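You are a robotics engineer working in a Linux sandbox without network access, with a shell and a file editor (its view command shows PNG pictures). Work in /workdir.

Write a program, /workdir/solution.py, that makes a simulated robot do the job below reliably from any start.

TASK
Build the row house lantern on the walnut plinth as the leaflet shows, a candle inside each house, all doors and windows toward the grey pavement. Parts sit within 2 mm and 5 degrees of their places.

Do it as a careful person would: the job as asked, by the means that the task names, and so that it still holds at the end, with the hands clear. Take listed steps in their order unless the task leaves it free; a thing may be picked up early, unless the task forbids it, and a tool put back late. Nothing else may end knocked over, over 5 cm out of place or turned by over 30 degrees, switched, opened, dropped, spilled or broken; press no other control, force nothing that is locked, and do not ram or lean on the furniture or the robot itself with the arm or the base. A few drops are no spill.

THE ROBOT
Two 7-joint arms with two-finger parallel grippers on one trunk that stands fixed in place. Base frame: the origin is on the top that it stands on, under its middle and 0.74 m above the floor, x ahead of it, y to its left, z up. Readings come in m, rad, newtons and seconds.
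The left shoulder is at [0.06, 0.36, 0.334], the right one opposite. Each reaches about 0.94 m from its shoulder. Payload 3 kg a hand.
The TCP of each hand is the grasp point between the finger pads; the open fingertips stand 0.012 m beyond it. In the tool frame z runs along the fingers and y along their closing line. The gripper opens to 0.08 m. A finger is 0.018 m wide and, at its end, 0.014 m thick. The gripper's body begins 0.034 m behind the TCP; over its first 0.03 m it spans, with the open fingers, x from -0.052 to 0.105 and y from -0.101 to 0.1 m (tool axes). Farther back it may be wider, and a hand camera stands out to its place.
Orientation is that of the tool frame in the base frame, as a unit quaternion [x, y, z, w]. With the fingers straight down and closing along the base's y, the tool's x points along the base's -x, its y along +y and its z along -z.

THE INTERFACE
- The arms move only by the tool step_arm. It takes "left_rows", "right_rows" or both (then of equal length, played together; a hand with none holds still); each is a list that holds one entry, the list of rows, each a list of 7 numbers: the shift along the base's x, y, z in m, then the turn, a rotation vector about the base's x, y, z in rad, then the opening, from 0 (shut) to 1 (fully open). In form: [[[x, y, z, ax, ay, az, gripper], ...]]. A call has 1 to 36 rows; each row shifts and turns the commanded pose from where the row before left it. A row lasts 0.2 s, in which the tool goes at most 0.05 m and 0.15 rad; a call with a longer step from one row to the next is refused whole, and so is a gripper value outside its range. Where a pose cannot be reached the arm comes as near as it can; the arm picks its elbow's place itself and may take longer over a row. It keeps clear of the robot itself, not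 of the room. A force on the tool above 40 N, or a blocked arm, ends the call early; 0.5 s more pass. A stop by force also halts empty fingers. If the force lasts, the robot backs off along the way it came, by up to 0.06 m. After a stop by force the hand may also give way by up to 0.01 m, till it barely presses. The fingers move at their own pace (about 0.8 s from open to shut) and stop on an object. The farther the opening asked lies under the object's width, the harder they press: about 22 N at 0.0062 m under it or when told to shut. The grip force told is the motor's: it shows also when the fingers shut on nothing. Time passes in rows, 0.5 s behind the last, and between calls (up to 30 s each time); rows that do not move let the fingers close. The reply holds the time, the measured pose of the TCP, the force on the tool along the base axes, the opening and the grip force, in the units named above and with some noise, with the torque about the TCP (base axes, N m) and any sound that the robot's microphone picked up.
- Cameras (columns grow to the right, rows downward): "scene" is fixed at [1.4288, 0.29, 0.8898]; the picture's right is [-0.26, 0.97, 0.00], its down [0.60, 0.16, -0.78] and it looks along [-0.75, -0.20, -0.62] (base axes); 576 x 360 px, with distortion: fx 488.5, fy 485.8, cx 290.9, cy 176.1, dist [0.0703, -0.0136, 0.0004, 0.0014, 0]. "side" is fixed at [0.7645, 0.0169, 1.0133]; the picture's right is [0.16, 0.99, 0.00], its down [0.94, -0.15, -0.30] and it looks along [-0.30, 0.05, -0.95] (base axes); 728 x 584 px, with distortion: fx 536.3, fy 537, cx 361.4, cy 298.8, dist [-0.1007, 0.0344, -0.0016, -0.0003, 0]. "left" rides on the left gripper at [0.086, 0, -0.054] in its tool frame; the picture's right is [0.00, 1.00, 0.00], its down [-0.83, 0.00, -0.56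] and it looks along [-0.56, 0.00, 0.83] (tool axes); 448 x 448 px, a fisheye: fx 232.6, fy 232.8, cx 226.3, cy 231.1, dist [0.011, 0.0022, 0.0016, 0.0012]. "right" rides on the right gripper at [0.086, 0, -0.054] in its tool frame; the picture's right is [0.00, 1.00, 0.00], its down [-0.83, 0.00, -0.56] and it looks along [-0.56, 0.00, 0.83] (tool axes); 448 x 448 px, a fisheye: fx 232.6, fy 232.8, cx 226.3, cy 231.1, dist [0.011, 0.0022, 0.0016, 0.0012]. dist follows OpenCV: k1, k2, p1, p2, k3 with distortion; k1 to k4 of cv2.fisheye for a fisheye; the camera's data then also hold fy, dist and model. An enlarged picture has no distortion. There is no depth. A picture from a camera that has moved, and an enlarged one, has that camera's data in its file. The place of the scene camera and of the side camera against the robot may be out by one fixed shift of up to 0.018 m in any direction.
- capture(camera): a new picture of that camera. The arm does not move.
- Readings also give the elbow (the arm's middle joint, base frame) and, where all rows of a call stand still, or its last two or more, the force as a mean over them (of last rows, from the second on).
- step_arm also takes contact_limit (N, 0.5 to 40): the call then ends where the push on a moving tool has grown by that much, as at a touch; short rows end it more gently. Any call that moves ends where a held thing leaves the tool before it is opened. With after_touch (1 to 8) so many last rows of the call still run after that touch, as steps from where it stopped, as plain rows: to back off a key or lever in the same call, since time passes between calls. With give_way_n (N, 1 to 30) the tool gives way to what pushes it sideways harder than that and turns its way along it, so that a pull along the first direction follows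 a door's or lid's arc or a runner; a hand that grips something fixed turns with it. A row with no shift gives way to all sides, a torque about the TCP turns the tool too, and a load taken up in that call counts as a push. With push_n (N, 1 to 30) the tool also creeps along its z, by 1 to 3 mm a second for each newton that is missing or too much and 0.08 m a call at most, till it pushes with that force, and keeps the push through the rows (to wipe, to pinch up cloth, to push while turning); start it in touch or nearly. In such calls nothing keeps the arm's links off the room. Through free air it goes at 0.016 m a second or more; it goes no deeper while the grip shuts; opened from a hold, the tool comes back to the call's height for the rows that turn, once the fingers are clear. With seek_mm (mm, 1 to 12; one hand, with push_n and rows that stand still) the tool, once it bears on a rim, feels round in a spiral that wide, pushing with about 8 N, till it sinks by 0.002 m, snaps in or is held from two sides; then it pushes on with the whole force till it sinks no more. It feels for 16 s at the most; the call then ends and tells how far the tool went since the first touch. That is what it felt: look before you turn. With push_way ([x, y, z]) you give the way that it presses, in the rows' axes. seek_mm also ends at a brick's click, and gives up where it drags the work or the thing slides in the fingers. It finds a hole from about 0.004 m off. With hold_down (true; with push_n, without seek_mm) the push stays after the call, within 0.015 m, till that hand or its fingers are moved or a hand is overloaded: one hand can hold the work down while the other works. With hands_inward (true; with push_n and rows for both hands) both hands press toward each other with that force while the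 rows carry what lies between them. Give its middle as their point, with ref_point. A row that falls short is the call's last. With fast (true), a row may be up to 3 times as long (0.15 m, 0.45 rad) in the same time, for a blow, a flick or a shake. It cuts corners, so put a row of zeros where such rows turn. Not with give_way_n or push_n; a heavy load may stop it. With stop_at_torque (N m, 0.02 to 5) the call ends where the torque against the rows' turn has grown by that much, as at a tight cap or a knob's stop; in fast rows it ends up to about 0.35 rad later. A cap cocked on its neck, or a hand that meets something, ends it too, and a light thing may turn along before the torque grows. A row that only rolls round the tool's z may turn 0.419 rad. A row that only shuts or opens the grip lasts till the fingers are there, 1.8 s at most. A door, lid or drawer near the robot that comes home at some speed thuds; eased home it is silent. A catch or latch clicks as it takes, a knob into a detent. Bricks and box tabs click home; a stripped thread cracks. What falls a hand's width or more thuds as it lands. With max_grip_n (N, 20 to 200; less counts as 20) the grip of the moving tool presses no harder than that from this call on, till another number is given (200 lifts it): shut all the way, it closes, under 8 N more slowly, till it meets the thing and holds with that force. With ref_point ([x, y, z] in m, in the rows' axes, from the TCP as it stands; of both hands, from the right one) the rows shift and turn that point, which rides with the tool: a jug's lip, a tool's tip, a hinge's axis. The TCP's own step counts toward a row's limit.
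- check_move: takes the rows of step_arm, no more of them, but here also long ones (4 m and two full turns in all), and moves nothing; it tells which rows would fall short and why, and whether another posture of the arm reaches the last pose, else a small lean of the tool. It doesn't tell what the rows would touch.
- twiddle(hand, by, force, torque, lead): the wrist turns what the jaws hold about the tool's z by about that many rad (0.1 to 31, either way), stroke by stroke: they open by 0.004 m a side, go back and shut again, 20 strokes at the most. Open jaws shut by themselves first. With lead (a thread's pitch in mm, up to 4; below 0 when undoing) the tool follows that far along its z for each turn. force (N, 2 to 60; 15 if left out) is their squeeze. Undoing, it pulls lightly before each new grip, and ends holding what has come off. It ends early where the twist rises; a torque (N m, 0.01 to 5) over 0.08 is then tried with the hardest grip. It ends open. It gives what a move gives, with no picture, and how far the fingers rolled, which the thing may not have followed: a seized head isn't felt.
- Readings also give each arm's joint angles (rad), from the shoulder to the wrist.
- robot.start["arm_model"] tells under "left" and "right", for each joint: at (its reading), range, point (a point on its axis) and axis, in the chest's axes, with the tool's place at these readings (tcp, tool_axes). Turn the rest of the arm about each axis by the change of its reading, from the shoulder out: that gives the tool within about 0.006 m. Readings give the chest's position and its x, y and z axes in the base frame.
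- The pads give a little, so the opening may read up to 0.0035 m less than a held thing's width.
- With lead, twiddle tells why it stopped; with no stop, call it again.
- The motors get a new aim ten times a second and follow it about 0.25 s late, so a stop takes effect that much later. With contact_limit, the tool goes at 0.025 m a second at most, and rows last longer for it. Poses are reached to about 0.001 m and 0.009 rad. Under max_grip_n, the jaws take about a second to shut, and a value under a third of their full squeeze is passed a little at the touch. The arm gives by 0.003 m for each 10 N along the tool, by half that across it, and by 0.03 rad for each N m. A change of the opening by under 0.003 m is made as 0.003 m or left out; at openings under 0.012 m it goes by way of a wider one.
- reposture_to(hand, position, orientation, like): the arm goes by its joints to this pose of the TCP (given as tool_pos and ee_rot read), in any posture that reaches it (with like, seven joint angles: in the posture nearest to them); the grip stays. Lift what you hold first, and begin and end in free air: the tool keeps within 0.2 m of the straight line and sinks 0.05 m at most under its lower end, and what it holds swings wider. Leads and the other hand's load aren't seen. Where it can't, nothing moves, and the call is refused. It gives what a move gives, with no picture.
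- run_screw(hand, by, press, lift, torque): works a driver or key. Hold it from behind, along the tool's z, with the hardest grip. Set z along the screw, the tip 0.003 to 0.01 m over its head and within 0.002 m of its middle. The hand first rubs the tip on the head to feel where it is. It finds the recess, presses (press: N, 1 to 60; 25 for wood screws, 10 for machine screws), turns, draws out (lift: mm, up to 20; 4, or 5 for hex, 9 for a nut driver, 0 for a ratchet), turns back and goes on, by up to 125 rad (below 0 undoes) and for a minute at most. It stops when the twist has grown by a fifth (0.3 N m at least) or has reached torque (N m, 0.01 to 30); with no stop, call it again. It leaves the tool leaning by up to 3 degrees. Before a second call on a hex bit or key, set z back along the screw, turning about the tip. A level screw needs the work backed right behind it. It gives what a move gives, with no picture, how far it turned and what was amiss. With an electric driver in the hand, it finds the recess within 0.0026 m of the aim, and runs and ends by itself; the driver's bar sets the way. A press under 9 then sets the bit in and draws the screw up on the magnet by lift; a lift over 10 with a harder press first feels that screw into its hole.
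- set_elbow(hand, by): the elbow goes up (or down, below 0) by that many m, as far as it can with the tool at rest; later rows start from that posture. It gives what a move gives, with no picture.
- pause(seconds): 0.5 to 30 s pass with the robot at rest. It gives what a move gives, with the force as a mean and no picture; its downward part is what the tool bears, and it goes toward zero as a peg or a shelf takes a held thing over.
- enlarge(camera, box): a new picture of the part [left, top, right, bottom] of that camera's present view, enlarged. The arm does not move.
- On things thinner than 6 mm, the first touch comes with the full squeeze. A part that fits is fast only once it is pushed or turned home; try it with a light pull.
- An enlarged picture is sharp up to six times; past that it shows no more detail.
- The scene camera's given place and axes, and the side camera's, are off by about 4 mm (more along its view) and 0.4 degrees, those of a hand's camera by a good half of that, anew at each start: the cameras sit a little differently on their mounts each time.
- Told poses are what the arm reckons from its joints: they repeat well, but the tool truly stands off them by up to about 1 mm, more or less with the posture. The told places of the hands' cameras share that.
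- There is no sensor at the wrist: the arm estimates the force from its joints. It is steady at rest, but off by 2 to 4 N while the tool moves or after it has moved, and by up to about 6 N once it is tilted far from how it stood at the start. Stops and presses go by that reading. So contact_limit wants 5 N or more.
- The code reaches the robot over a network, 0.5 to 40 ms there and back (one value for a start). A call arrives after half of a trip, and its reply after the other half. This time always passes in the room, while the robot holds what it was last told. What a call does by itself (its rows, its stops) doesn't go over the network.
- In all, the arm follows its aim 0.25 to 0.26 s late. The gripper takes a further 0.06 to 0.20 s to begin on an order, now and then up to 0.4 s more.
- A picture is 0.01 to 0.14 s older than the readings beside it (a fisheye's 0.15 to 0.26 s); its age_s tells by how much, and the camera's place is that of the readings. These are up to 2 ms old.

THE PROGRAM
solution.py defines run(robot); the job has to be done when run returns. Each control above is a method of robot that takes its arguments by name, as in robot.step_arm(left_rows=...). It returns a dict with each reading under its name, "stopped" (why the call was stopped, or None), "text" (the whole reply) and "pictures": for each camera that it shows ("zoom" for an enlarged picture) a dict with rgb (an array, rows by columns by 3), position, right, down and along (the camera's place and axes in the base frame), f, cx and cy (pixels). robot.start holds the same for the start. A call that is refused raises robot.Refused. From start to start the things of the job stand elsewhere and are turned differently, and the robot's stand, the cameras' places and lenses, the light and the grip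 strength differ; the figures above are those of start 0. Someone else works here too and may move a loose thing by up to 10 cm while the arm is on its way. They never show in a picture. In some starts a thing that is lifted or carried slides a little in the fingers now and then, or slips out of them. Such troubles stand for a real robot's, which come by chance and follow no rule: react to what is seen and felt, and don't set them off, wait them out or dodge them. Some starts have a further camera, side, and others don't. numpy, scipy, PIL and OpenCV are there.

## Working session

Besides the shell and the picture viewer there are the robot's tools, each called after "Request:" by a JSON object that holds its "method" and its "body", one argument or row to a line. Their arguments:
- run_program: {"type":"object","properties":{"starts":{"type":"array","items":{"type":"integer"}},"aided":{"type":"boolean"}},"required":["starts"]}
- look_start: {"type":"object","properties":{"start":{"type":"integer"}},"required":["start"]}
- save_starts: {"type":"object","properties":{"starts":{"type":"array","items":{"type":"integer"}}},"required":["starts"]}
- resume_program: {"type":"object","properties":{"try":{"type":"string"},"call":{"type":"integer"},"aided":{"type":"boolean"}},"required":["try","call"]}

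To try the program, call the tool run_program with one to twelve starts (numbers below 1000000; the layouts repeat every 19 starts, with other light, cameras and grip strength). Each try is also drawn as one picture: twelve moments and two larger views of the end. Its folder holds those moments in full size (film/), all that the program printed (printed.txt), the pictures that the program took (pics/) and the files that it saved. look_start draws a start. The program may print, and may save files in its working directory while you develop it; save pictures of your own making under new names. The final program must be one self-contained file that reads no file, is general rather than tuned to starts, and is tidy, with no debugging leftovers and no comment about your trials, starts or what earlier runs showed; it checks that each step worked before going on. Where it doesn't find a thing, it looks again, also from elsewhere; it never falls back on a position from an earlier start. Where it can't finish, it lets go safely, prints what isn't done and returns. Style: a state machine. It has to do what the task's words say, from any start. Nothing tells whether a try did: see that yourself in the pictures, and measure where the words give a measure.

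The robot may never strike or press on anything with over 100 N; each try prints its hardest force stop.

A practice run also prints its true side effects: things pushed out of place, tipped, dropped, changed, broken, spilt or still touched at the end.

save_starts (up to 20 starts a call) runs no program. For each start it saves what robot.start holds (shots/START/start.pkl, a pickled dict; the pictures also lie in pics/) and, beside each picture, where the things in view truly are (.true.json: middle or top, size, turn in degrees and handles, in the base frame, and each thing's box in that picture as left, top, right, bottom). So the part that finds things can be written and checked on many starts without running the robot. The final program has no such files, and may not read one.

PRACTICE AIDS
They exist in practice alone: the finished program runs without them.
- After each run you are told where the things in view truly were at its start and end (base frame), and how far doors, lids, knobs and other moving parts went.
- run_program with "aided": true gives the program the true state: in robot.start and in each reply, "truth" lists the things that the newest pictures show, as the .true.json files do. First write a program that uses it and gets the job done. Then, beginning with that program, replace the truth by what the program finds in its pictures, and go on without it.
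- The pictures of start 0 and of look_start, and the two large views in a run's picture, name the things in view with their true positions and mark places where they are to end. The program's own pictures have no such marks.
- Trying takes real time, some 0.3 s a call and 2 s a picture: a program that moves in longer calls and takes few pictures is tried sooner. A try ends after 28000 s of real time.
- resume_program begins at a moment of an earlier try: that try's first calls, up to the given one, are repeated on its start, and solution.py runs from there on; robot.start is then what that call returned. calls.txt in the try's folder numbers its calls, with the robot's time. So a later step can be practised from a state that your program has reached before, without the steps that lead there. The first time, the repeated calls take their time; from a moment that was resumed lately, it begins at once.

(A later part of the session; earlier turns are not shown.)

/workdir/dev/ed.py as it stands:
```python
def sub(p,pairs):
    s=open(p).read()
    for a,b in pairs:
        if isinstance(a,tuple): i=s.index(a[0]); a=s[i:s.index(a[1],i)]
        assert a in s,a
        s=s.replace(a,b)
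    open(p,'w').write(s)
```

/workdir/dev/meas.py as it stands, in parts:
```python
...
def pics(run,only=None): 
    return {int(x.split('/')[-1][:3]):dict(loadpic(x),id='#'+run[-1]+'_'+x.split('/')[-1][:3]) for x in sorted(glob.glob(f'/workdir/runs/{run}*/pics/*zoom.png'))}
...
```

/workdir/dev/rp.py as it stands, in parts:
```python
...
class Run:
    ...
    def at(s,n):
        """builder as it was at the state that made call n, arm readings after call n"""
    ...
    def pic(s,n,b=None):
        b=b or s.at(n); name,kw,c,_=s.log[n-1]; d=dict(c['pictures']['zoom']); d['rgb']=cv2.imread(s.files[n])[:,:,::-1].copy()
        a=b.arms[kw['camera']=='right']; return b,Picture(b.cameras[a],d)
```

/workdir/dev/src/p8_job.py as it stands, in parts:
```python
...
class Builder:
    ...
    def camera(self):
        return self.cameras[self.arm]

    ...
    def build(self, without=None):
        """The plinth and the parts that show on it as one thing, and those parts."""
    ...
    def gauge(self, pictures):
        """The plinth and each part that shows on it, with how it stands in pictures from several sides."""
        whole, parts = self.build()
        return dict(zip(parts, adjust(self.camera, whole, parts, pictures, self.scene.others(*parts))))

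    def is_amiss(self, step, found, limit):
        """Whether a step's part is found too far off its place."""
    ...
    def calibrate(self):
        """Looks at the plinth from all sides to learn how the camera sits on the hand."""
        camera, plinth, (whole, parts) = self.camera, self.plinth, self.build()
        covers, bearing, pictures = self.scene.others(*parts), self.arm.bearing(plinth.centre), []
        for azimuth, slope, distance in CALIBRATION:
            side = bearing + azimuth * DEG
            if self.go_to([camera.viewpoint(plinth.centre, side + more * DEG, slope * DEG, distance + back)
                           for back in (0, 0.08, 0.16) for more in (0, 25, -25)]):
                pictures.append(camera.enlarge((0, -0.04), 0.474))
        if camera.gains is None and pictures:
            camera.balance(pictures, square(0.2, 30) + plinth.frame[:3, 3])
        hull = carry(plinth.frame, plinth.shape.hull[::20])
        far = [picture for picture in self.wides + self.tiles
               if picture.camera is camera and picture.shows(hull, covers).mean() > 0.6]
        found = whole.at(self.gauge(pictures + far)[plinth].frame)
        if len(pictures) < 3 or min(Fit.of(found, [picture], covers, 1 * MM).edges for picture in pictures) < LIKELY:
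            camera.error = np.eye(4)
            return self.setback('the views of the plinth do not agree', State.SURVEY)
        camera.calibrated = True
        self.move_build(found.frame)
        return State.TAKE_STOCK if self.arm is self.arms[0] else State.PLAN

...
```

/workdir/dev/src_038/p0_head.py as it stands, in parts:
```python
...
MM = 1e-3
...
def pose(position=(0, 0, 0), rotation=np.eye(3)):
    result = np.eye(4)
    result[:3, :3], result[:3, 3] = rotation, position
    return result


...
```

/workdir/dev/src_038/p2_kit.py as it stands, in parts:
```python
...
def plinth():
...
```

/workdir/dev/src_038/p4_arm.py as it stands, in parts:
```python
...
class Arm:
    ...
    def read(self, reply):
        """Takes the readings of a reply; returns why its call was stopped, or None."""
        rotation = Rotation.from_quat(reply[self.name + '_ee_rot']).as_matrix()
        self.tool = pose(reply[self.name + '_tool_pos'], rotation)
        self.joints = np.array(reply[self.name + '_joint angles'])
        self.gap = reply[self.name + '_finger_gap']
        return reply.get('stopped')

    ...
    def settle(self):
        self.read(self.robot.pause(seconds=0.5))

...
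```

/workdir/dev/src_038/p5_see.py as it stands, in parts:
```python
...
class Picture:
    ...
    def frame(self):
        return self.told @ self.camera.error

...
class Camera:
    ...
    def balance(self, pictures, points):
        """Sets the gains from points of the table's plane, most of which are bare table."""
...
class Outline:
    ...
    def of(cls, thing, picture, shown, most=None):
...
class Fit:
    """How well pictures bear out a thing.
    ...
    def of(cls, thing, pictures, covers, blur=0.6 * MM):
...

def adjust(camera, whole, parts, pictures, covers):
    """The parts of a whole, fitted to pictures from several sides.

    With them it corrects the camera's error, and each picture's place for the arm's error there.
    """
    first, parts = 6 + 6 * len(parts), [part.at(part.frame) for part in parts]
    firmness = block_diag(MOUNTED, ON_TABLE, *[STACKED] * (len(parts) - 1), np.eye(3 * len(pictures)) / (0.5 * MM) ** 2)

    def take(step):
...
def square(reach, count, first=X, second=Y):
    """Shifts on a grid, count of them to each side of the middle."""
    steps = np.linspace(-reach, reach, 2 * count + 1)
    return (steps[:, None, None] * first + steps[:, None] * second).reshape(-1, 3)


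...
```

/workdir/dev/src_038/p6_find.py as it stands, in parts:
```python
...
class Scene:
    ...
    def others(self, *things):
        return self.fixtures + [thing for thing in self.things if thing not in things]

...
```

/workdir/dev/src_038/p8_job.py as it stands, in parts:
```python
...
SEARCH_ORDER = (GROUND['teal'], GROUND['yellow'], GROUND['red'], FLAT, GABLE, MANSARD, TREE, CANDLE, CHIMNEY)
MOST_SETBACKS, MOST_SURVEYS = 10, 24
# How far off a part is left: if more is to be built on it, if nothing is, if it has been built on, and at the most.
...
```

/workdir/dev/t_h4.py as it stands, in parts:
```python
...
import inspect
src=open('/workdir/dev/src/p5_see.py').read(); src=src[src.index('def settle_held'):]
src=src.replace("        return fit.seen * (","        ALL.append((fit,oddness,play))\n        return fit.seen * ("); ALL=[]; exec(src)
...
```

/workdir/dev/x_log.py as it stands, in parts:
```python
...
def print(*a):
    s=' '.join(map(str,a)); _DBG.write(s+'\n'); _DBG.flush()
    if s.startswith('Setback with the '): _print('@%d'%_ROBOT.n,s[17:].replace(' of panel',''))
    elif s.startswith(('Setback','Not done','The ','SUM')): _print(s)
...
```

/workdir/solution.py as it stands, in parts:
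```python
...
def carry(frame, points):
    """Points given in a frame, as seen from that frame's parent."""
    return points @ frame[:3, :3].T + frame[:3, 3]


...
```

View /tmp/a.png

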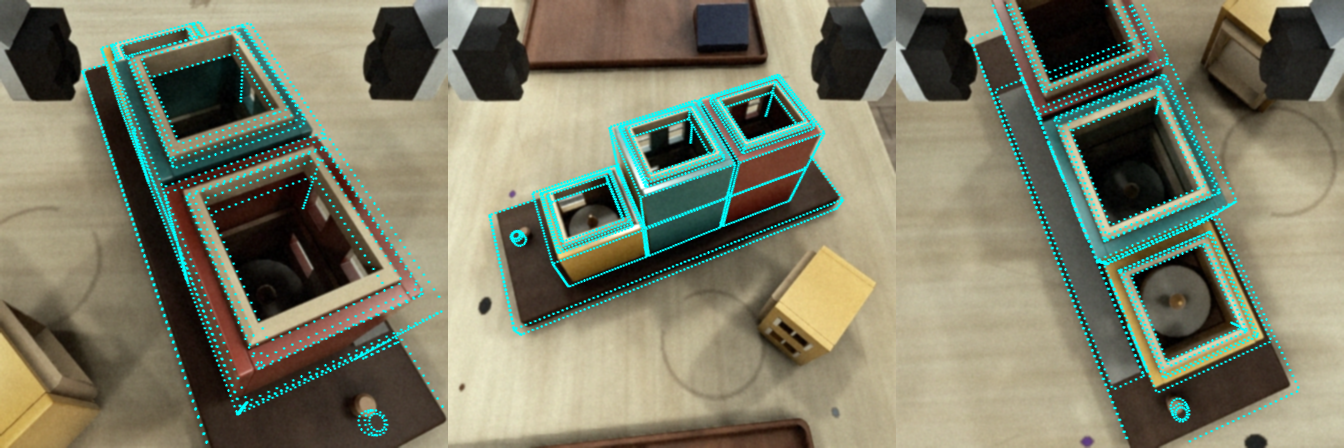

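```bash
cd /workdir/dev; cp src_038/p8_job.py src/p8_job.py; sed -i 's/MOST_SETBACKS, MOST_SURVEYS = 10, 24/MOST_SETBACKS, MOST_SURVEYS = 14, 24/' src/p8_job.py
cat > t_cal4.py <<'EOF'
from rp import *
for name in sys.argv[1:]:
    r=Run(name); S=r.snaps
    for i,s in enumerate(S):
        if s['state']!='calibrate': continue
        calls=[n for n in r.files if s['n']<n<=S[i+1]['n']]; b=r.at(calls[0]); b.scene.built=b.placed.values(); b.arm=b.arms[r.log[calls[0]-1][1]['camera']=='right']; pics=[]
        for n in calls:
            b.arm.read([c for _,_,c,_ in r.log[:n] if isinstance(c,dict) and 'left_tool_pos' in c][-1]); pics.append(r.pic(n,b)[1])
        if b.camera.gains is None: b.camera.balance(pics,square(.2,30)+b.plinth.frame[:3,3])
        whole,parts=b.build(); cov=b.scene.others(*parts); sc={}; t=time.time()
        for d in (-9,-6,-3,0,3,6,9):
            b.camera.error=pose(d*MM*Z); sc[d]=sum(Fit.of(settle(whole,[p],cov,8*MM),[p],cov).edges for p in pics)/len(pics)
        b.camera.error=pose(max(sc,key=sc.get)*MM*Z); t=time.time()-t
        f=b.gauge(pics)[b.plinth]
        print(name[4:],s['n'],b.arm.name,len(parts),[round(float(v),2) for v in sc.values()],'%.0fs'%t,(b.camera.error[:3,3]*1e3).round(1),'(run',(S[i+1]['cams'][b.arm.name][0][:3,3]*1e3).round(1),') plinth',[round(float(Fit.of(f,[p],b.scene.others(b.plinth),MM).edges),2) for p in pics],flush=True)
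EOF
(OMP_NUM_THREADS=1 python3 t_cal4.py 039_start204 039_start203 039_start206 > /tmp/l1.txt 2>&1 & OMP_NUM_THREADS=1 python3 t_cal4.py 027_start70 027_start71 027_start72 027_start73 > /tmp/l2.txt 2>&1; wait); cut -c1-190 /tmp/l1.txt /tmp/l2.txt
```

```text
start204 36 left 1 [0.47, 0.54, 0.65, 0.58, 0.48, 0.44, 0.38] 4s [-0.3 -1.7 -3.9] (run [-1.  -1.6 -4. ] ) plinth [0.68, 0.61, 0.82, 0.73, 0.86]
start204 784 right 6 [0.65, 0.51, 0.44, 0.42, 0.39, 0.35, 0.33] 9s [-0.   1.9 -8.5] (run [0. 0. 0.] ) plinth [0.79, 0.77, 0.9, 0.77, 0.95]
start204 877 right 6 [0.65, 0.52, 0.45, 0.4, 0.39, 0.36, 0.33] 9s [ 0.2  2.1 -8.5] (run [0. 0. 0.] ) plinth [0.79, 0.78, 0.9, 0.76, 0.95]
start204 970 right 6 [0.64, 0.51, 0.45, 0.43, 0.39, 0.36, 0.32] 9s [ 0.1  1.9 -8.6] (run [0. 0. 0.] ) plinth [0.8, 0.78, 0.89, 0.76, 0.95]
start204 1063 right 6 [0.65, 0.52, 0.45, 0.41, 0.4, 0.36, 0.33] 9s [-0.1  2.  -8.5] (run [ 0.1  2.7 -1.5] ) plinth [0.8, 0.77, 0.9, 0.78, 0.96]
start203 36 left 1 [0.46, 0.54, 0.67, 0.66, 0.53, 0.44, 0.39] 4s [-0.2 -0.4 -1.4] (run [ 0.  -0.5 -1.6] ) plinth [0.7, 0.66, 0.86, 0.75, 0.89]
start206 36 left 1 [0.61, 0.73, 0.68, 0.55, 0.47, 0.41, 0.38] 4s [ 0.6 -0.9 -6.1] (run [ 1.1 -0.7 -5.5] ) plinth [0.78, 0.7, 0.86, 0.82, 0.92]
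start70 36 left 1 [0.49, 0.6, 0.69, 0.69, 0.57, 0.47, 0.41] 4s [ 0.8 -0.6 -0.9] (run [ 1.2 -0.8 -1.1] ) plinth [0.74, 0.69, 0.88, 0.79, 0.91]
start70 327 right 4 [0.65, 0.76, 0.68, 0.58, 0.53, 0.47, 0.43] 7s [-1.4 -1.1 -6.3] (run [-1.7 -0.9 -4.3] ) plinth [0.81, 0.85, 0.95, 0.88, 0.94]
start71 36 left 1 [0.44, 0.49, 0.58, 0.68, 0.64, 0.53, 0.47] 4s [-1.4 -1.4  0.8] (run [-1.5 -1.4  0.5] ) plinth [0.71, 0.67, 0.84, 0.77, 0.88]
start71 405 right 5 [0.49, 0.53, 0.63, 0.62, 0.5, 0.43, 0.41] 8s [-1.   0.9 -1.5] (run [-1.1  0.9 -1.5] ) plinth [0.79, 0.78, 0.92, 0.81, 0.96]
start72 36 left 1 [0.44, 0.53, 0.62, 0.73, 0.68, 0.55, 0.48] 4s [ 1.7 -1.4  0.3] (run [ 2.  -1.6  0.2] ) plinth [0.77, 0.72, 0.86, 0.8, 0.92]
start72 420 right 5 [0.47, 0.53, 0.62, 0.57, 0.45, 0.4, 0.35] 8s [ 0.6  2.2 -0.5] (run [ 0.6  2.1 -0.4] ) plinth [0.71, 0.63, 0.94, 0.74, 0.94]
start73 36 left 1 [0.45, 0.53, 0.63, 0.73, 0.68, 0.56, 0.48] 4s [-1.7 -2.1 -0.3] (run [-1.7 -2.3 -0.5] ) plinth [0.76, 0.69, 0.87, 0.82, 0.92]
start73 423 right 5 [0.48, 0.54, 0.61, 0.68, 0.57, 0.48, 0.43] 8s [ 2.3 -0.2 -0.4] (run [ 2.3 -0.2 -0.4] ) plinth [0.75, 0.81, 0.92, 0.89, 0.95]
```

```bash
cd /workdir/dev; cat > /tmp/e6.py <<'EOF'
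from ed import sub
sub('src/p5_see.py',[('''def adjust(camera, whole, parts, pictures, covers):''','''def adjust_roughly(camera, thing, pictures, covers):
    """Finds a camera's error along its view, where it is largest, to a few millimetres."""
    def agreement(error):
        camera.error = error
        return sum(Fit.of(settle(thing, [picture], covers, 8 * MM), [picture], covers).edges for picture in pictures)

    camera.error = max((pose(depth * MM * Z) for depth in range(-12, 13, 3)), key=agreement)


def adjust(camera, whole, parts, pictures, covers):''')])
sub('src/p8_job.py',[('''        hull = carry(plinth.frame, plinth.shape.hull[::20])
''','''        whole, parts = self.build()
        adjust_roughly(camera, whole, pictures, self.scene.others(*parts))
        hull = carry(plinth.frame, plinth.shape.hull[::20])
''')])
EOF
PYTHONPATH=. python3 /tmp/e6.py; sed -n '/def calibrate/,/def take_stock/p' src/p8_job.py; python3 build.py; python3 lint.py; md5sum ../solution.py; rm -rf src_040; cp -r src src_040
```

```text
    def calibrate(self):
        """Looks at the plinth from all sides to learn how the camera sits on the hand."""
        camera, plinth, covers = self.camera, self.plinth, self.scene.others(self.plinth)
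        bearing, pictures = self.arm.bearing(plinth.centre), []
        for azimuth, slope, distance in CALIBRATION:
            side = bearing + azimuth * DEG
            if self.go_to([camera.viewpoint(plinth.centre, side + more * DEG, slope * DEG, distance + back)
                           for back in (0, 0.08, 0.16) for more in (0, 25, -25)]):
                pictures.append(camera.enlarge((0, -0.04), 0.474))
        if camera.gains is None and pictures:
            camera.balance(pictures, square(0.2, 30) + plinth.frame[:3, 3])
        whole, parts = self.build()
        adjust_roughly(camera, whole, pictures, self.scene.others(*parts))
        hull = carry(plinth.frame, plinth.shape.hull[::20])
        far = [picture for picture in self.wides + self.tiles
               if picture.camera is camera and picture.shows(hull, covers).mean() > 0.6]
        found = self.gauge(pictures + far)[plinth]
        if len(pictures) < 3 or min(Fit.of(found, [picture], covers, 1 * MM).edges for picture in pictures) < LIKELY:
            camera.error = np.eye(4)
            return self.setback('the views of the plinth do not agree', State.SURVEY)
        camera.calibrated = True
        self.move_build(found.frame)
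        return State.TAKE_STOCK if self.arm is self.arms[0] else State.PLAN

    def take_stock(self):
unused ['approach', 'calibrate', 'choose', 'finish', 'grasp', 'inspect', 'measure', 'plan', 'put_back', 'recover', 'release', 'seat', 'survey', 'take_stock', 'transport', 'verify']
2265 lines; over 120: 0 max 120
8ed8678b6a3fc458cb438af91b89e125  ../solution.py
```

Request:
{"method": "run_program", "body": {
  "starts": [219,220,221,222,223,224,225,226,227,228]
}}

```text
start 219: the program ran to its end; ended at 1269 s after 949 calls; force stops 0; side effects: none; picture: runs/040_start219/film.png
truly, at the start (base frame, m): walnut plinth middle [0.403, 0.019, 0.013], turned -92.0 degrees; battery candle middle [0.486, 0.245, 0.021], turned 43.0 degrees; red ground floor piece middle [0.325, -0.261, 0.024], turned 102.0 degrees; red upper floor piece middle [0.306, -0.161, 0.026], turned 44.0 degrees; gable roof piece middle [0.599, 0.132, 0.023], turned 46.0 degrees; battery candle middle [0.474, 0.521, 0.016], turned -140.0 degrees; teal ground floor piece middle [0.132, -0.221, 0.029], turned 42.0 degrees; teal upper floor piece middle [0.193, -0.047, 0.026], turned 42.0 degrees; teal upper floor piece middle [0.134, -0.106, 0.026], turned 47.0 degrees; flat roof piece middle [0.25, -0.104, 0.017], turned 44.0 degrees; chimney pot middle [0.636, 0.218, 0.016], turned -116.0 degrees; battery candle middle [0.762, 0.183, 0.016], turned 93.0 degrees; yellow ground floor piece middle [0.222, -0.197, 0.029], turned 95.0 degrees; yellow upper floor piece middle [0.542, 0.189, 0.026], turned 47.0 degrees; mansard roof piece middle [0.076, -0.165, 0.023], turned 45.0 degrees; chimney pot middle [0.508, 0.284, 0.016], turned 175.0 degrees
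truly, at the end (base frame, m): walnut plinth middle [0.403, 0.02, 0.013], turned -92.0 degrees; battery candle middle [0.41, 0.077, 0.032], turned -29.0 degrees; red ground floor piece middle [0.41, 0.077, 0.04], turned -92.0 degrees; red upper floor piece middle [0.41, 0.078, 0.079], turned -93.0 degrees; gable roof piece middle [0.41, 0.078, 0.112], turned -92.0 degrees; battery candle middle [0.406, -0.039, 0.032], turned 147.0 degrees; teal ground floor piece middle [0.408, 0.02, 0.04], turned -92.0 degrees; teal upper floor piece middle [0.408, 0.02, 0.079], turned -92.0 degrees; teal upper floor piece middle [0.408, 0.02, 0.115], turned -92.0 degrees; flat roof piece middle [0.408, 0.02, 0.142], turned -93.0 degrees; chimney pot middle [0.417, 0.007, 0.155], turned -153.0 degrees; battery candle middle [0.407, 0.019, 0.032], turned 57.0 degrees; yellow ground floor piece middle [0.406, -0.039, 0.04], turned -92.0 degrees; yellow upper floor piece middle [0.405, -0.039, 0.079], turned -92.0 degrees; mansard roof piece middle [0.406, -0.039, 0.112], turned -93.0 degrees; chimney pot middle [0.418, -0.032, 0.132], turned -5.0 degrees
Setback with the red ground floor of panel 3: the part has slipped out
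Setback with the red upper floor of panel 4: there is no way to carry it
Setback with the red upper floor of panel 4: a part is set aside
Setback with the tree of panel 8: there is no way down
The lantern is built.

start 220: the program ran to its end; ended at 1251 s after 933 calls; force stops 0; side effects: none; picture: runs/040_start220/film.png
truly, at the start (base frame, m): walnut plinth middle [0.427, -0.023, 0.013], turned 103.0 degrees; battery candle middle [0.486, 0.245, 0.021], turned 43.0 degrees; red ground floor piece middle [0.179, -0.265, 0.029], turned 180.0 degrees; red upper floor piece middle [0.292, -0.161, 0.026], turned 41.0 degrees; gable roof piece middle [0.599, 0.132, 0.023], turned 46.0 degrees; battery candle middle [0.626, 0.209, 0.021], turned -90.0 degrees; teal ground floor piece middle [0.116, -0.213, 0.029], turned 40.0 degrees; teal upper floor piece middle [0.185, -0.043, 0.026], turned 39.0 degrees; teal upper floor piece middle [0.123, -0.098, 0.026], turned 44.0 degrees; flat roof piece middle [0.239, -0.102, 0.017], turned 41.0 degrees; chimney pot middle [0.636, 0.334, 0.016], turned -115.0 degrees; battery candle middle [0.658, 0.29, 0.021], turned -56.0 degrees; yellow ground floor piece middle [0.177, -0.158, 0.029], turned 42.0 degrees; yellow upper floor piece middle [0.542, 0.189, 0.026], turned 47.0 degrees; mansard roof piece middle [0.062, -0.154, 0.023], turned 42.0 degrees; chimney pot middle [0.47, 0.347, 0.011], turned -159.0 degrees
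truly, at the end (base frame, m): walnut plinth middle [0.427, -0.023, 0.013], turned 103.0 degrees; battery candle middle [0.436, -0.081, 0.032], turned 8.0 degrees; red ground floor piece middle [0.436, -0.081, 0.04], turned 103.0 degrees; red upper floor piece middle [0.436, -0.081, 0.079], turned 103.0 degrees; gable roof piece middle [0.436, -0.081, 0.112], turned 103.0 degrees; battery candle middle [0.423, -0.024, 0.032], turned -40.0 degrees; teal ground floor piece middle [0.422, -0.025, 0.04], turned 102.0 degrees; teal upper floor piece middle [0.422, -0.024, 0.079], turned 103.0 degrees; teal upper floor piece middle [0.423, -0.024, 0.115], turned 103.0 degrees; flat roof piece middle [0.423, -0.024, 0.142], turned 102.0 degrees; chimney pot middle [0.411, -0.015, 0.155], turned -163.0 degrees; battery candle middle [0.409, 0.032, 0.032], turned -92.0 degrees; yellow ground floor piece middle [0.409, 0.032, 0.04], turned 103.0 degrees; yellow upper floor piece middle [0.41, 0.032, 0.079], turned 103.0 degrees; mansard roof piece middle [0.41, 0.032, 0.112], turned 102.0 degrees; chimney pot middle [0.4, 0.023, 0.132], turned 141.0 degrees
Setback with the candle of panel 2: the fingers do not hold it
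Setback with the candle of panel 2: the part has gone
Setback with the flat roof of panel 6: the part has slipped out
The lantern is built.

start 221: the program ran to its end; ended at 1196 s after 888 calls; force stops 0; side effects: none; picture: runs/040_start221/film.png
truly, at the start (base frame, m): walnut plinth middle [0.406, -0.018, 0.013], turned 120.0 degrees; battery candle middle [0.486, 0.245, 0.021], turned 43.0 degrees; red ground floor piece middle [0.243, -0.195, 0.029], turned 50.0 degrees; red upper floor piece middle [0.297, -0.132, 0.026], turned 49.0 degrees; gable roof piece middle [0.599, 0.132, 0.023], turned 46.0 degrees; battery candle middle [0.631, 0.22, 0.021], turned -129.0 degrees; teal ground floor piece middle [0.153, -0.229, 0.029], turned 166.0 degrees; teal upper floor piece middle [0.175, -0.028, 0.026], turned 47.0 degrees; teal upper floor piece middle [0.121, -0.091, 0.026], turned 51.0 degrees; flat roof piece middle [0.236, -0.08, 0.017], turned 48.0 degrees; chimney pot middle [0.67, 0.282, 0.016], turned -109.0 degrees; battery candle middle [0.771, 0.193, 0.016], turned 110.0 degrees; yellow ground floor piece middle [0.182, -0.143, 0.029], turned 49.0 degrees; yellow upper floor piece middle [0.542, 0.189, 0.026], turned 47.0 degrees; mansard roof piece middle [0.067, -0.154, 0.023], turned 49.0 degrees; chimney pot middle [0.472, 0.335, 0.011], turned 17.0 degrees
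truly, at the end (base frame, m): walnut plinth middle [0.406, -0.018, 0.013], turned 121.0 degrees; battery candle middle [0.431, -0.071, 0.032], turned -5.0 degrees; red ground floor piece middle [0.432, -0.07, 0.04], turned 121.0 degrees; red upper floor piece middle [0.432, -0.071, 0.079], turned 121.0 degrees; gable roof piece middle [0.432, -0.071, 0.112], turned 121.0 degrees; battery candle middle [0.402, -0.02, 0.032], turned -165.0 degrees; teal ground floor piece middle [0.402, -0.02, 0.04], turned 121.0 degrees; teal upper floor piece middle [0.401, -0.02, 0.079], turned 121.0 degrees; teal upper floor piece middle [0.401, -0.02, 0.115], turned 121.0 degrees; flat roof piece middle [0.402, -0.02, 0.142], turned 121.0 degrees; chimney pot middle [0.387, -0.015, 0.155], turned -121.0 degrees; battery candle middle [0.372, 0.031, 0.032], turned 74.0 degrees; yellow ground floor piece middle [0.372, 0.03, 0.04], turned 121.0 degrees; yellow upper floor piece middle [0.372, 0.03, 0.079], turned 120.0 degrees; mansard roof piece middle [0.372, 0.03, 0.112], turned 121.0 degrees; chimney pot middle [0.366, 0.018, 0.132], turned -28.0 degrees
Setback with the teal ground floor of panel 3: a part is set aside
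Setback with the mansard roof of panel 6: a part is set aside
Setback with the flat roof of panel 6: it is 1.1 mm and 0.2 degrees off
The lantern is built.

start 222: the program ran to its end; ended at 1190 s after 887 calls; force stops 0; side effects: none; picture: runs/040_start222/film.png
truly, at the start (base frame, m): walnut plinth middle [0.388, 0.056, 0.013], turned -167.0 degrees; battery candle middle [0.486, 0.245, 0.021], turned 43.0 degrees; red ground floor piece middle [0.217, -0.247, 0.029], turned -114.0 degrees; red upper floor piece middle [0.306, -0.161, 0.026], turned 44.0 degrees; gable roof piece middle [0.599, 0.132, 0.023], turned 46.0 degrees; battery candle middle [0.702, 0.128, 0.016], turned 127.0 degrees; teal ground floor piece middle [0.132, -0.221, 0.029], turned 42.0 degrees; teal upper floor piece middle [0.193, -0.047, 0.026], turned 42.0 degrees; teal upper floor piece middle [0.134, -0.106, 0.026], turned 47.0 degrees; flat roof piece middle [0.25, -0.104, 0.017], turned 44.0 degrees; chimney pot middle [0.651, 0.16, 0.016], turned 32.0 degrees; battery candle middle [0.771, 0.201, 0.016], turned 169.0 degrees; yellow ground floor piece middle [0.191, -0.163, 0.029], turned 45.0 degrees; yellow upper floor piece middle [0.542, 0.189, 0.026], turned 47.0 degrees; mansard roof piece middle [0.076, -0.165, 0.023], turned 45.0 degrees; chimney pot middle [0.537, 0.283, 0.016], turned 39.0 degrees
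truly, at the end (base frame, m): walnut plinth middle [0.388, 0.056, 0.013], turned -167.0 degrees; battery candle middle [0.446, 0.064, 0.032], turned 19.0 degrees; red ground floor piece middle [0.446, 0.064, 0.04], turned -167.0 degrees; red upper floor piece middle [0.446, 0.064, 0.079], turned -167.0 degrees; gable roof piece middle [0.446, 0.064, 0.112], turned -167.0 degrees; battery candle middle [0.389, 0.051, 0.032], turned 102.0 degrees; teal ground floor piece middle [0.389, 0.051, 0.04], turned -167.0 degrees; teal upper floor piece middle [0.389, 0.051, 0.079], turned -167.0 degrees; teal upper floor piece middle [0.388, 0.05, 0.115], turned -167.0 degrees; flat roof piece middle [0.389, 0.05, 0.142], turned -167.0 degrees; chimney pot middle [0.38, 0.039, 0.155], turned 20.0 degrees; battery candle middle [0.333, 0.037, 0.032], turned 144.0 degrees; yellow ground floor piece middle [0.332, 0.037, 0.04], turned -167.0 degrees; yellow upper floor piece middle [0.332, 0.037, 0.079], turned -167.0 degrees; mansard roof piece middle [0.332, 0.037, 0.112], turned -167.0 degrees; chimney pot middle [0.342, 0.027, 0.132], turned 68.0 degrees
Setback with the mansard roof of panel 6: a part is set aside
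Setback with the chimney pot of panel 7: it is 1.7 mm and 0.0 degrees off
Setback with the tree of panel 8: there is no way down
Setback with the tree of panel 8: it does not go down
The lantern is built.

start 223: the program ran to its end; ended at 1362 s after 944 calls; force stops 0; side effects: none; picture: runs/040_start223/film.png
truly, at the start (base frame, m): walnut plinth middle [0.406, 0.023, 0.013], turned 156.0 degrees; battery candle middle [0.486, 0.245, 0.021], turned 43.0 degrees; red ground floor piece middle [0.237, -0.198, 0.029], turned 48.0 degrees; red upper floor piece middle [0.293, -0.136, 0.026], turned 47.0 degrees; gable roof piece middle [0.599, 0.132, 0.023], turned 46.0 degrees; battery candle middle [0.69, 0.263, 0.021], turned 26.0 degrees; teal ground floor piece middle [0.123, -0.206, 0.029], turned 46.0 degrees; teal upper floor piece middle [0.174, -0.029, 0.026], turned 45.0 degrees; teal upper floor piece middle [0.118, -0.091, 0.026], turned 50.0 degrees; flat roof piece middle [0.233, -0.083, 0.017], turned 47.0 degrees; chimney pot middle [0.586, 0.374, 0.016], turned -43.0 degrees; battery candle middle [0.658, 0.191, 0.021], turned 48.0 degrees; yellow ground floor piece middle [0.178, -0.145, 0.029], turned 48.0 degrees; yellow upper floor piece middle [0.542, 0.189, 0.026], turned 47.0 degrees; mansard roof piece middle [0.063, -0.153, 0.023], turned 48.0 degrees; chimney pot middle [0.76, 0.189, 0.011], turned 121.0 degrees
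truly, at the end (base frame, m): walnut plinth middle [0.406, 0.023, 0.013], turned 156.0 degrees; battery candle middle [0.456, -0.005, 0.032], turned 7.0 degrees; red ground floor piece middle [0.456, -0.006, 0.04], turned 156.0 degrees; red upper floor piece middle [0.457, -0.006, 0.079], turned 156.0 degrees; gable roof piece middle [0.457, -0.006, 0.112], turned 156.0 degrees; battery candle middle [0.351, 0.042, 0.032], turned -11.0 degrees; teal ground floor piece middle [0.403, 0.019, 0.04], turned 156.0 degrees; teal upper floor piece middle [0.403, 0.018, 0.079], turned 156.0 degrees; teal upper floor piece middle [0.403, 0.018, 0.115], turned 155.0 degrees; flat roof piece middle [0.403, 0.018, 0.142], turned 155.0 degrees; chimney pot middle [0.352, 0.028, 0.132], turned -79.0 degrees; battery candle middle [0.404, 0.018, 0.032], turned 12.0 degrees; yellow ground floor piece middle [0.35, 0.043, 0.04], turned 156.0 degrees; yellow upper floor piece middle [0.351, 0.043, 0.079], turned 155.0 degrees; mansard roof piece middle [0.351, 0.042, 0.112], turned 155.0 degrees; chimney pot middle [0.388, 0.014, 0.155], turned 71.0 degrees
Setback with the mansard roof of panel 6: a part is set aside
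Setback with the tree of panel 8: the part has slipped out
Setback with the tree of panel 8: there is no way down
The lantern is built.

start 224: the program ran to its end; ended at 1170 s after 849 calls; force stops 0; side effects: none; picture: runs/040_start224/film.png
truly, at the start (base frame, m): walnut plinth middle [0.412, -0.005, 0.013], turned -76.0 degrees; battery candle middle [0.486, 0.245, 0.021], turned 43.0 degrees; red ground floor piece middle [0.247, -0.219, 0.029], turned 45.0 degrees; red upper floor piece middle [0.306, -0.161, 0.026], turned 44.0 degrees; gable roof piece middle [0.599, 0.132, 0.023], turned 46.0 degrees; battery candle middle [0.653, 0.269, 0.021], turned -169.0 degrees; teal ground floor piece middle [0.153, -0.222, 0.029], turned 47.0 degrees; teal upper floor piece middle [0.193, -0.047, 0.026], turned 42.0 degrees; teal upper floor piece middle [0.134, -0.106, 0.026], turned 47.0 degrees; flat roof piece middle [0.25, -0.104, 0.017], turned 44.0 degrees; chimney pot middle [0.653, 0.186, 0.016], turned 88.0 degrees; battery candle middle [0.716, 0.222, 0.021], turned -46.0 degrees; yellow ground floor piece middle [0.191, -0.163, 0.029], turned 45.0 degrees; yellow upper floor piece middle [0.542, 0.189, 0.026], turned 47.0 degrees; mansard roof piece middle [0.076, -0.165, 0.023], turned 45.0 degrees; chimney pot middle [0.479, 0.338, 0.007], turned 43.0 degrees
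truly, at the end (base frame, m): walnut plinth middle [0.413, -0.005, 0.013], turned -76.0 degrees; battery candle middle [0.404, 0.052, 0.032], turned 27.0 degrees; red ground floor piece middle [0.403, 0.053, 0.04], turned -76.0 degrees; red upper floor piece middle [0.403, 0.053, 0.079], turned -76.0 degrees; gable roof piece middle [0.403, 0.053, 0.112], turned -76.0 degrees; battery candle middle [0.418, -0.004, 0.032], turned 155.0 degrees; teal ground floor piece middle [0.418, -0.004, 0.04], turned -76.0 degrees; teal upper floor piece middle [0.418, -0.004, 0.079], turned -76.0 degrees; teal upper floor piece middle [0.418, -0.004, 0.115], turned -76.0 degrees; flat roof piece middle [0.418, -0.004, 0.142], turned -77.0 degrees; chimney pot middle [0.441, -0.051, 0.132], turned 53.0 degrees; battery candle middle [0.432, -0.06, 0.032], turned 134.0 degrees; yellow ground floor piece middle [0.432, -0.061, 0.04], turned -77.0 degrees; yellow upper floor piece middle [0.432, -0.061, 0.079], turned -77.0 degrees; mansard roof piece middle [0.432, -0.061, 0.112], turned -76.0 degrees; chimney pot middle [0.43, -0.014, 0.155], turned -99.0 degrees
Setback with the chimney pot of panel 7: a part is set aside
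Setback with the tree of panel 8: it does not go down
The lantern is built.

start 225: the program ran to its end; ended at 1048 s after 817 calls; force stops 0; side effects: none; picture: runs/040_start225/film.png
truly, at the start (base frame, m): walnut plinth middle [0.432, 0.024, 0.013], turned -14.0 degrees; battery candle middle [0.486, 0.245, 0.021], turned 43.0 degrees; red ground floor piece middle [0.237, -0.221, 0.029], turned 43.0 degrees; red upper floor piece middle [0.298, -0.165, 0.026], turned 42.0 degrees; gable roof piece middle [0.599, 0.132, 0.023], turned 46.0 degrees; battery candle middle [0.713, 0.141, 0.016], turned -94.0 degrees; teal ground floor piece middle [0.122, -0.219, 0.029], turned 40.0 degrees; teal upper floor piece middle [0.189, -0.047, 0.026], turned 40.0 degrees; teal upper floor piece middle [0.128, -0.104, 0.026], turned 45.0 degrees; flat roof piece middle [0.244, -0.106, 0.017], turned 41.0 degrees; chimney pot middle [0.57, 0.28, 0.016], turned 97.0 degrees; battery candle middle [0.612, 0.231, 0.021], turned -100.0 degrees; yellow ground floor piece middle [0.183, -0.162, 0.029], turned 43.0 degrees; yellow upper floor piece middle [0.542, 0.189, 0.026], turned 47.0 degrees; mansard roof piece middle [0.068, -0.16, 0.023], turned 43.0 degrees; chimney pot middle [0.614, 0.323, 0.016], turned 123.0 degrees
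truly, at the end (base frame, m): walnut plinth middle [0.432, 0.024, 0.013], turned -14.0 degrees; battery candle middle [0.377, 0.043, 0.032], turned -5.0 degrees; red ground floor piece middle [0.377, 0.043, 0.04], turned -14.0 degrees; red upper floor piece middle [0.377, 0.044, 0.079], turned -14.0 degrees; gable roof piece middle [0.377, 0.043, 0.112], turned -14.0 degrees; battery candle middle [0.489, 0.015, 0.032], turned -94.0 degrees; teal ground floor piece middle [0.433, 0.029, 0.04], turned -14.0 degrees; teal upper floor piece middle [0.433, 0.03, 0.079], turned -14.0 degrees; teal upper floor piece middle [0.433, 0.03, 0.115], turned -14.0 degrees; flat roof piece middle [0.433, 0.029, 0.142], turned -14.0 degrees; chimney pot middle [0.484, 0.029, 0.132], turned 67.0 degrees; battery candle middle [0.434, 0.03, 0.032], turned -112.0 degrees; yellow ground floor piece middle [0.49, 0.015, 0.04], turned -14.0 degrees; yellow upper floor piece middle [0.49, 0.015, 0.079], turned -14.0 degrees; mansard roof piece middle [0.49, 0.015, 0.112], turned -14.0 degrees; chimney pot middle [0.447, 0.036, 0.155], turned 73.0 degrees
The lantern is built.

start 226: the program ran to its end; ended at 1259 s after 972 calls; force stops 0; side effects: none; picture: runs/040_start226/film.png
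truly, at the start (base frame, m): walnut plinth middle [0.428, 0.048, 0.013], turned -49.0 degrees; battery candle middle [0.486, 0.245, 0.021], turned 43.0 degrees; red ground floor piece middle [0.206, -0.269, 0.029], turned -138.0 degrees; red upper floor piece middle [0.306, -0.161, 0.026], turned 44.0 degrees; gable roof piece middle [0.599, 0.132, 0.023], turned 46.0 degrees; battery candle middle [0.709, 0.131, 0.016], turned 116.0 degrees; teal ground floor piece middle [0.132, -0.221, 0.029], turned 42.0 degrees; teal upper floor piece middle [0.193, -0.047, 0.026], turned 42.0 degrees; teal upper floor piece middle [0.134, -0.106, 0.026], turned 47.0 degrees; flat roof piece middle [0.25, -0.104, 0.017], turned 44.0 degrees; chimney pot middle [0.709, 0.209, 0.016], turned -53.0 degrees; battery candle middle [0.525, 0.373, 0.016], turned 134.0 degrees; yellow ground floor piece middle [0.191, -0.163, 0.029], turned 45.0 degrees; yellow upper floor piece middle [0.542, 0.189, 0.026], turned 47.0 degrees; mansard roof piece middle [0.076, -0.165, 0.023], turned 45.0 degrees; chimney pot middle [0.629, 0.312, 0.016], turned -34.0 degrees
truly, at the end (base frame, m): walnut plinth middle [0.428, 0.048, 0.013], turned -49.0 degrees; battery candle middle [0.394, 0.095, 0.032], turned 19.0 degrees; red ground floor piece middle [0.394, 0.095, 0.04], turned -49.0 degrees; red upper floor piece middle [0.394, 0.095, 0.079], turned -49.0 degrees; gable roof piece middle [0.394, 0.095, 0.112], turned -49.0 degrees; battery candle middle [0.432, 0.052, 0.032], turned 104.0 degrees; teal ground floor piece middle [0.432, 0.052, 0.04], turned -49.0 degrees; teal upper floor piece middle [0.431, 0.052, 0.079], turned -48.0 degrees; teal upper floor piece middle [0.432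, 0.052, 0.115], turned -49.0 degrees; flat roof piece middle [0.431, 0.052, 0.142], turned -49.0 degrees; chimney pot middle [0.475, 0.022, 0.132], turned -125.0 degrees; battery candle middle [0.47, 0.007, 0.032], turned 146.0 degrees; yellow ground floor piece middle [0.471, 0.008, 0.04], turned -48.0 degrees; yellow upper floor piece middle [0.471, 0.008, 0.079], turned -49.0 degrees; mansard roof piece middle [0.471, 0.008, 0.112], turned -49.0 degrees; chimney pot middle [0.447, 0.05, 0.155], turned -80.0 degrees
Setback with the tree of panel 8: there is no way down
Setback with the tree of panel 8: there is no way to carry it
Setback with the tree of panel 8: a part is set aside
Setback with the tree of panel 8: there is no way down
Setback with the tree of panel 8: there is no way to carry it
Setback with the tree of panel 8: a part is set aside
The lantern is built.

start 227: the program ran to its end; ended at 1041 s after 787 calls; force stops 0; side effects: none; picture: runs/040_start227/film.png
truly, at the start (base frame, m): walnut plinth middle [0.422, 0.018, 0.013], turned -15.0 degrees; battery candle middle [0.486, 0.245, 0.021], turned 43.0 degrees; red ground floor piece middle [0.231, -0.21, 0.029], turned 44.0 degrees; red upper floor piece middle [0.292, -0.153, 0.026], turned 43.0 degrees; gable roof piece middle [0.599, 0.132, 0.023], turned 46.0 degrees; battery candle middle [0.587, 0.237, 0.021], turned -80.0 degrees; teal ground floor piece middle [0.258, -0.327, 0.024], turned 46.0 degrees; teal upper floor piece middle [0.181, -0.037, 0.026], turned 41.0 degrees; teal upper floor piece middle [0.121, -0.094, 0.026], turned 46.0 degrees; flat roof piece middle [0.237, -0.095, 0.017], turned 42.0 degrees; chimney pot middle [0.526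, 0.399, 0.011], turned -124.0 degrees; battery candle middle [0.453, 0.336, 0.016], turned 95.0 degrees; yellow ground floor piece middle [0.176, -0.152, 0.029], turned 43.0 degrees; yellow upper floor piece middle [0.542, 0.189, 0.026], turned 47.0 degrees; mansard roof piece middle [0.061, -0.151, 0.023], turned 43.0 degrees; chimney pot middle [0.558, 0.417, 0.011], turned 124.0 degrees
truly, at the end (base frame, m): walnut plinth middle [0.422, 0.018, 0.013], turned -15.0 degrees; battery candle middle [0.367, 0.038, 0.032], turned 7.0 degrees; red ground floor piece middle [0.366, 0.037, 0.04], turned -15.0 degrees; red upper floor piece middle [0.367, 0.037, 0.079], turned -15.0 degrees; gable roof piece middle [0.367, 0.037, 0.112], turned -15.0 degrees; battery candle middle [0.423, 0.022, 0.032], turned -141.0 degrees; teal ground floor piece middle [0.423, 0.022, 0.04], turned -15.0 degrees; teal upper floor piece middle [0.423, 0.022, 0.079], turned -15.0 degrees; teal upper floor piece middle [0.423, 0.023, 0.115], turned -15.0 degrees; flat roof piece middle [0.423, 0.023, 0.142], turned -15.0 degrees; chimney pot middle [0.475, 0.021, 0.132], turned -159.0 degrees; battery candle middle [0.479, 0.007, 0.032], turned 83.0 degrees; yellow ground floor piece middle [0.479, 0.008, 0.04], turned -15.0 degrees; yellow upper floor piece middle [0.48, 0.008, 0.079], turned -15.0 degrees; mansard roof piece middle [0.48, 0.007, 0.112], turned -15.0 degrees; chimney pot middle [0.437, 0.029, 0.155], turned 76.0 degrees
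The lantern is built.

start 228: the program ran to its end; ended at 1128 s after 792 calls; force stops 0; side effects: none; picture: runs/040_start228/film.png
truly, at the start (base frame, m): walnut plinth middle [0.474, -0.014, 0.013], turned 170.0 degrees; battery candle middle [0.521, 0.21, 0.021], turned 43.0 degrees; red ground floor piece middle [0.288, -0.226, 0.029], turned 53.0 degrees; red upper floor piece middle [0.337, -0.159, 0.026], turned 52.0 degrees; gable roof piece middle [0.634, 0.097, 0.023], turned 46.0 degrees; battery candle middle [0.488, 0.301, 0.016], turned -175.0 degrees; teal ground floor piece middle [0.174, -0.244, 0.029], turned 51.0 degrees; teal upper floor piece middle [0.209, -0.064, 0.026], turned 50.0 degrees; teal upper floor piece middle [0.16, -0.13, 0.026], turned 55.0 degrees; flat roof piece middle [0.273, -0.112, 0.017], turned 52.0 degrees; chimney pot middle [0.572, 0.218, 0.016], turned -72.0 degrees; battery candle middle [0.717, 0.259, 0.021], turned 103.0 degrees; yellow ground floor piece middle [0.224, -0.178, 0.029], turned 53.0 degrees; yellow upper floor piece middle [0.578, 0.153, 0.026], turned 47.0 degrees; mansard roof piece middle [0.11, -0.197, 0.023], turned 53.0 degrees; chimney pot middle [0.782, 0.168, 0.011], turned -162.0 degrees
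truly, at the end (base frame, m): walnut plinth middle [0.475, -0.014, 0.013], turned 170.0 degrees; battery candle middle [0.532, -0.029, 0.032], turned 20.0 degrees; red ground floor piece middle [0.531, -0.03, 0.04], turned 170.0 degrees; red upper floor piece middle [0.532, -0.029, 0.079], turned 170.0 degrees; gable roof piece middle [0.533, -0.029, 0.112], turned 170.0 degrees; battery candle middle [0.474, -0.02, 0.032], turned 149.0 degrees; teal ground floor piece middle [0.474, -0.02, 0.04], turned 170.0 degrees; teal upper floor piece middle [0.474, -0.02, 0.079], turned 170.0 degrees; teal upper floor piece middle [0.474, -0.019, 0.115], turned 170.0 degrees; flat roof piece middle [0.473, -0.02, 0.142], turned 170.0 degrees; chimney pot middle [0.422, -0.023, 0.132], turned -89.0 degrees; battery candle middle [0.417, -0.01, 0.032], turned 32.0 degrees; yellow ground floor piece middle [0.417, -0.01, 0.04], turned 170.0 degrees; yellow upper floor piece middle [0.417, -0.01, 0.079], turned 170.0 degrees; mansard roof piece middle [0.416, -0.01, 0.112], turned 170.0 degrees; chimney pot middle [0.46, -0.028, 0.155], turned 78.0 degrees
The lantern is built.
```

```bash
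cd /workdir; md5sum solution.py; wc -l solution.py; ls; ls dev | head -100; cat dev/t_g203.py; cat dev/last.py
```

```text
8ed8678b6a3fc458cb438af91b89e125  solution.py
2264 solution.py
dev
pics
runs
shots
solution.py
start0
all_big.sh
all_st.sh
base.py
build.py
chk.py
col.sh
e1.py
e2.py
e3.py
e4.py
e5.py
e6.py
e7.py
e8.py
ed.py
end31.txt
fin.py
kin0.py
last.py
lint.py
mc
meas.py
mont.py
mont2.py
moves.py
off.py
par1.pkl
par2.pkl
rp.py
scene_10.pkl
scene_13.pkl
scene_15.pkl
scene_24.pkl
scene_3.pkl
scene_8.pkl
sf1.py
sf2.py
sf3.py
sf4.py
shapefit.py
src
src_019
src_021
src_024
src_025
src_028
src_030
src_035
src_038
src_040
stats.py
t_215.py
t_arm.py
t_balls.py
t_bias.py
t_big.py
t_big2.py
t_big3.py
t_blk.py
t_cal.py
t_cal2.py
t_cal3.py
t_cal4.py
t_caut.py
t_chain.py
t_col.py
t_es.py
t_find.py
t_find2.py
t_find3.py
t_flip.py
t_flip2.py
t_fp.py
t_fp2.py
t_fp3.py
t_free.py
t_g203.py
t_grip.py
t_h3.py
t_h4.py
t_held.py
t_held2.py
t_j6.py
t_lock.py
t_map.py
t_mast.py
t_mast2.py
t_mc.py
t_mem.py
t_moves.py
t_nr.py
t_nudge.py
t_off.py
t_off2.py
t_peg.py
t_pl.py
t_plan.py
t_plan0.py
t_q.py
t_rel.py
"""measures a final build from its last pictures (runs without a log)"""
from rp import *
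import json
def measure(name,row):
    T=np.array([[float(v) for v in t.split()] for t in row.split(';')]); b=Builder(type('R',(),dict(start=Run('033_start215').d['start'],Refused=RuntimeError)))
    cam=b.cameras[b.arms[0]]; b.arm=b.arms[0]; b.plinth.frame=pose((T[0,0]*MM,T[0,1]*MM,0),turn(T[0,3]*DEG*Z)); b.scene.things=[b.plinth]
    for s in b.steps: b.placed[s]=Thing(s.kind.shape,b.plinth.frame@s.place,s.kind); b.scene.things.append(b.placed[s])
    fs=sorted(glob.glob('/workdir/runs/%s/pics/*_zoom.png'%name),key=lambda f:int(f.split('/')[-1].split('_')[0]))[-4:]; pics=[]
    for f in fs:
        d=json.load(open(f[:-3]+'json')); d['rgb']=cv2.imread(f)[:,:,::-1].copy(); p=Picture(cam,d); p.hand=[]; pics.append(p)
    cam.balance(pics,square(.2,30)+b.plinth.frame[:3,3])
    for _ in range(3):
        r=b.gauge(pics); b.move_build(r[b.plinth].frame)
    P=r[b.plinth].frame; off={s:(inverse(P@s.place)@r[b.placed[s]].frame)[:3,3]*1e3 for s in b.steps if b.placed[s] in r}; w=sorted(off,key=lambda s:-length(off[s][:2]))[:3]
    print(name[-3:],'plinth',(P[:2,3]*1e3).round(1),'%.1f'%(heading(P)/DEG),'|',', '.join('%s %.1f'%(s.kind.name,length(off[s][:2])) for s in w),'| trees',[(round(float(length(off[s][:2])),1),round(float(off[s][2]),1)) for s in off if s.kind is TREE],flush=True)
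for line in open(sys.argv[2]):
    n,row=line.split(':'); measure('%s_start%s'%(sys.argv[1],n),row)
import sys,glob
from PIL import Image, ImageDraw
runs=sys.argv[2:]; S=320; out=Image.new('RGB',(S*4,S*len(runs)))
for i,r in enumerate(runs):
    fs=sorted(glob.glob(f'/workdir/runs/{r}/pics/*zoom*.png'),key=lambda f:int(f.split('/')[-1].split('_')[0]))[-4:]
    for j,f in enumerate(fs): out.paste(Image.open(f).convert('RGB').resize((S,S),Image.LANCZOS),(j*S,i*S))
    ImageDraw.Draw(out).text((4,i*S+4),r,fill=(255,255,0))
out.save(sys.argv[1])
```

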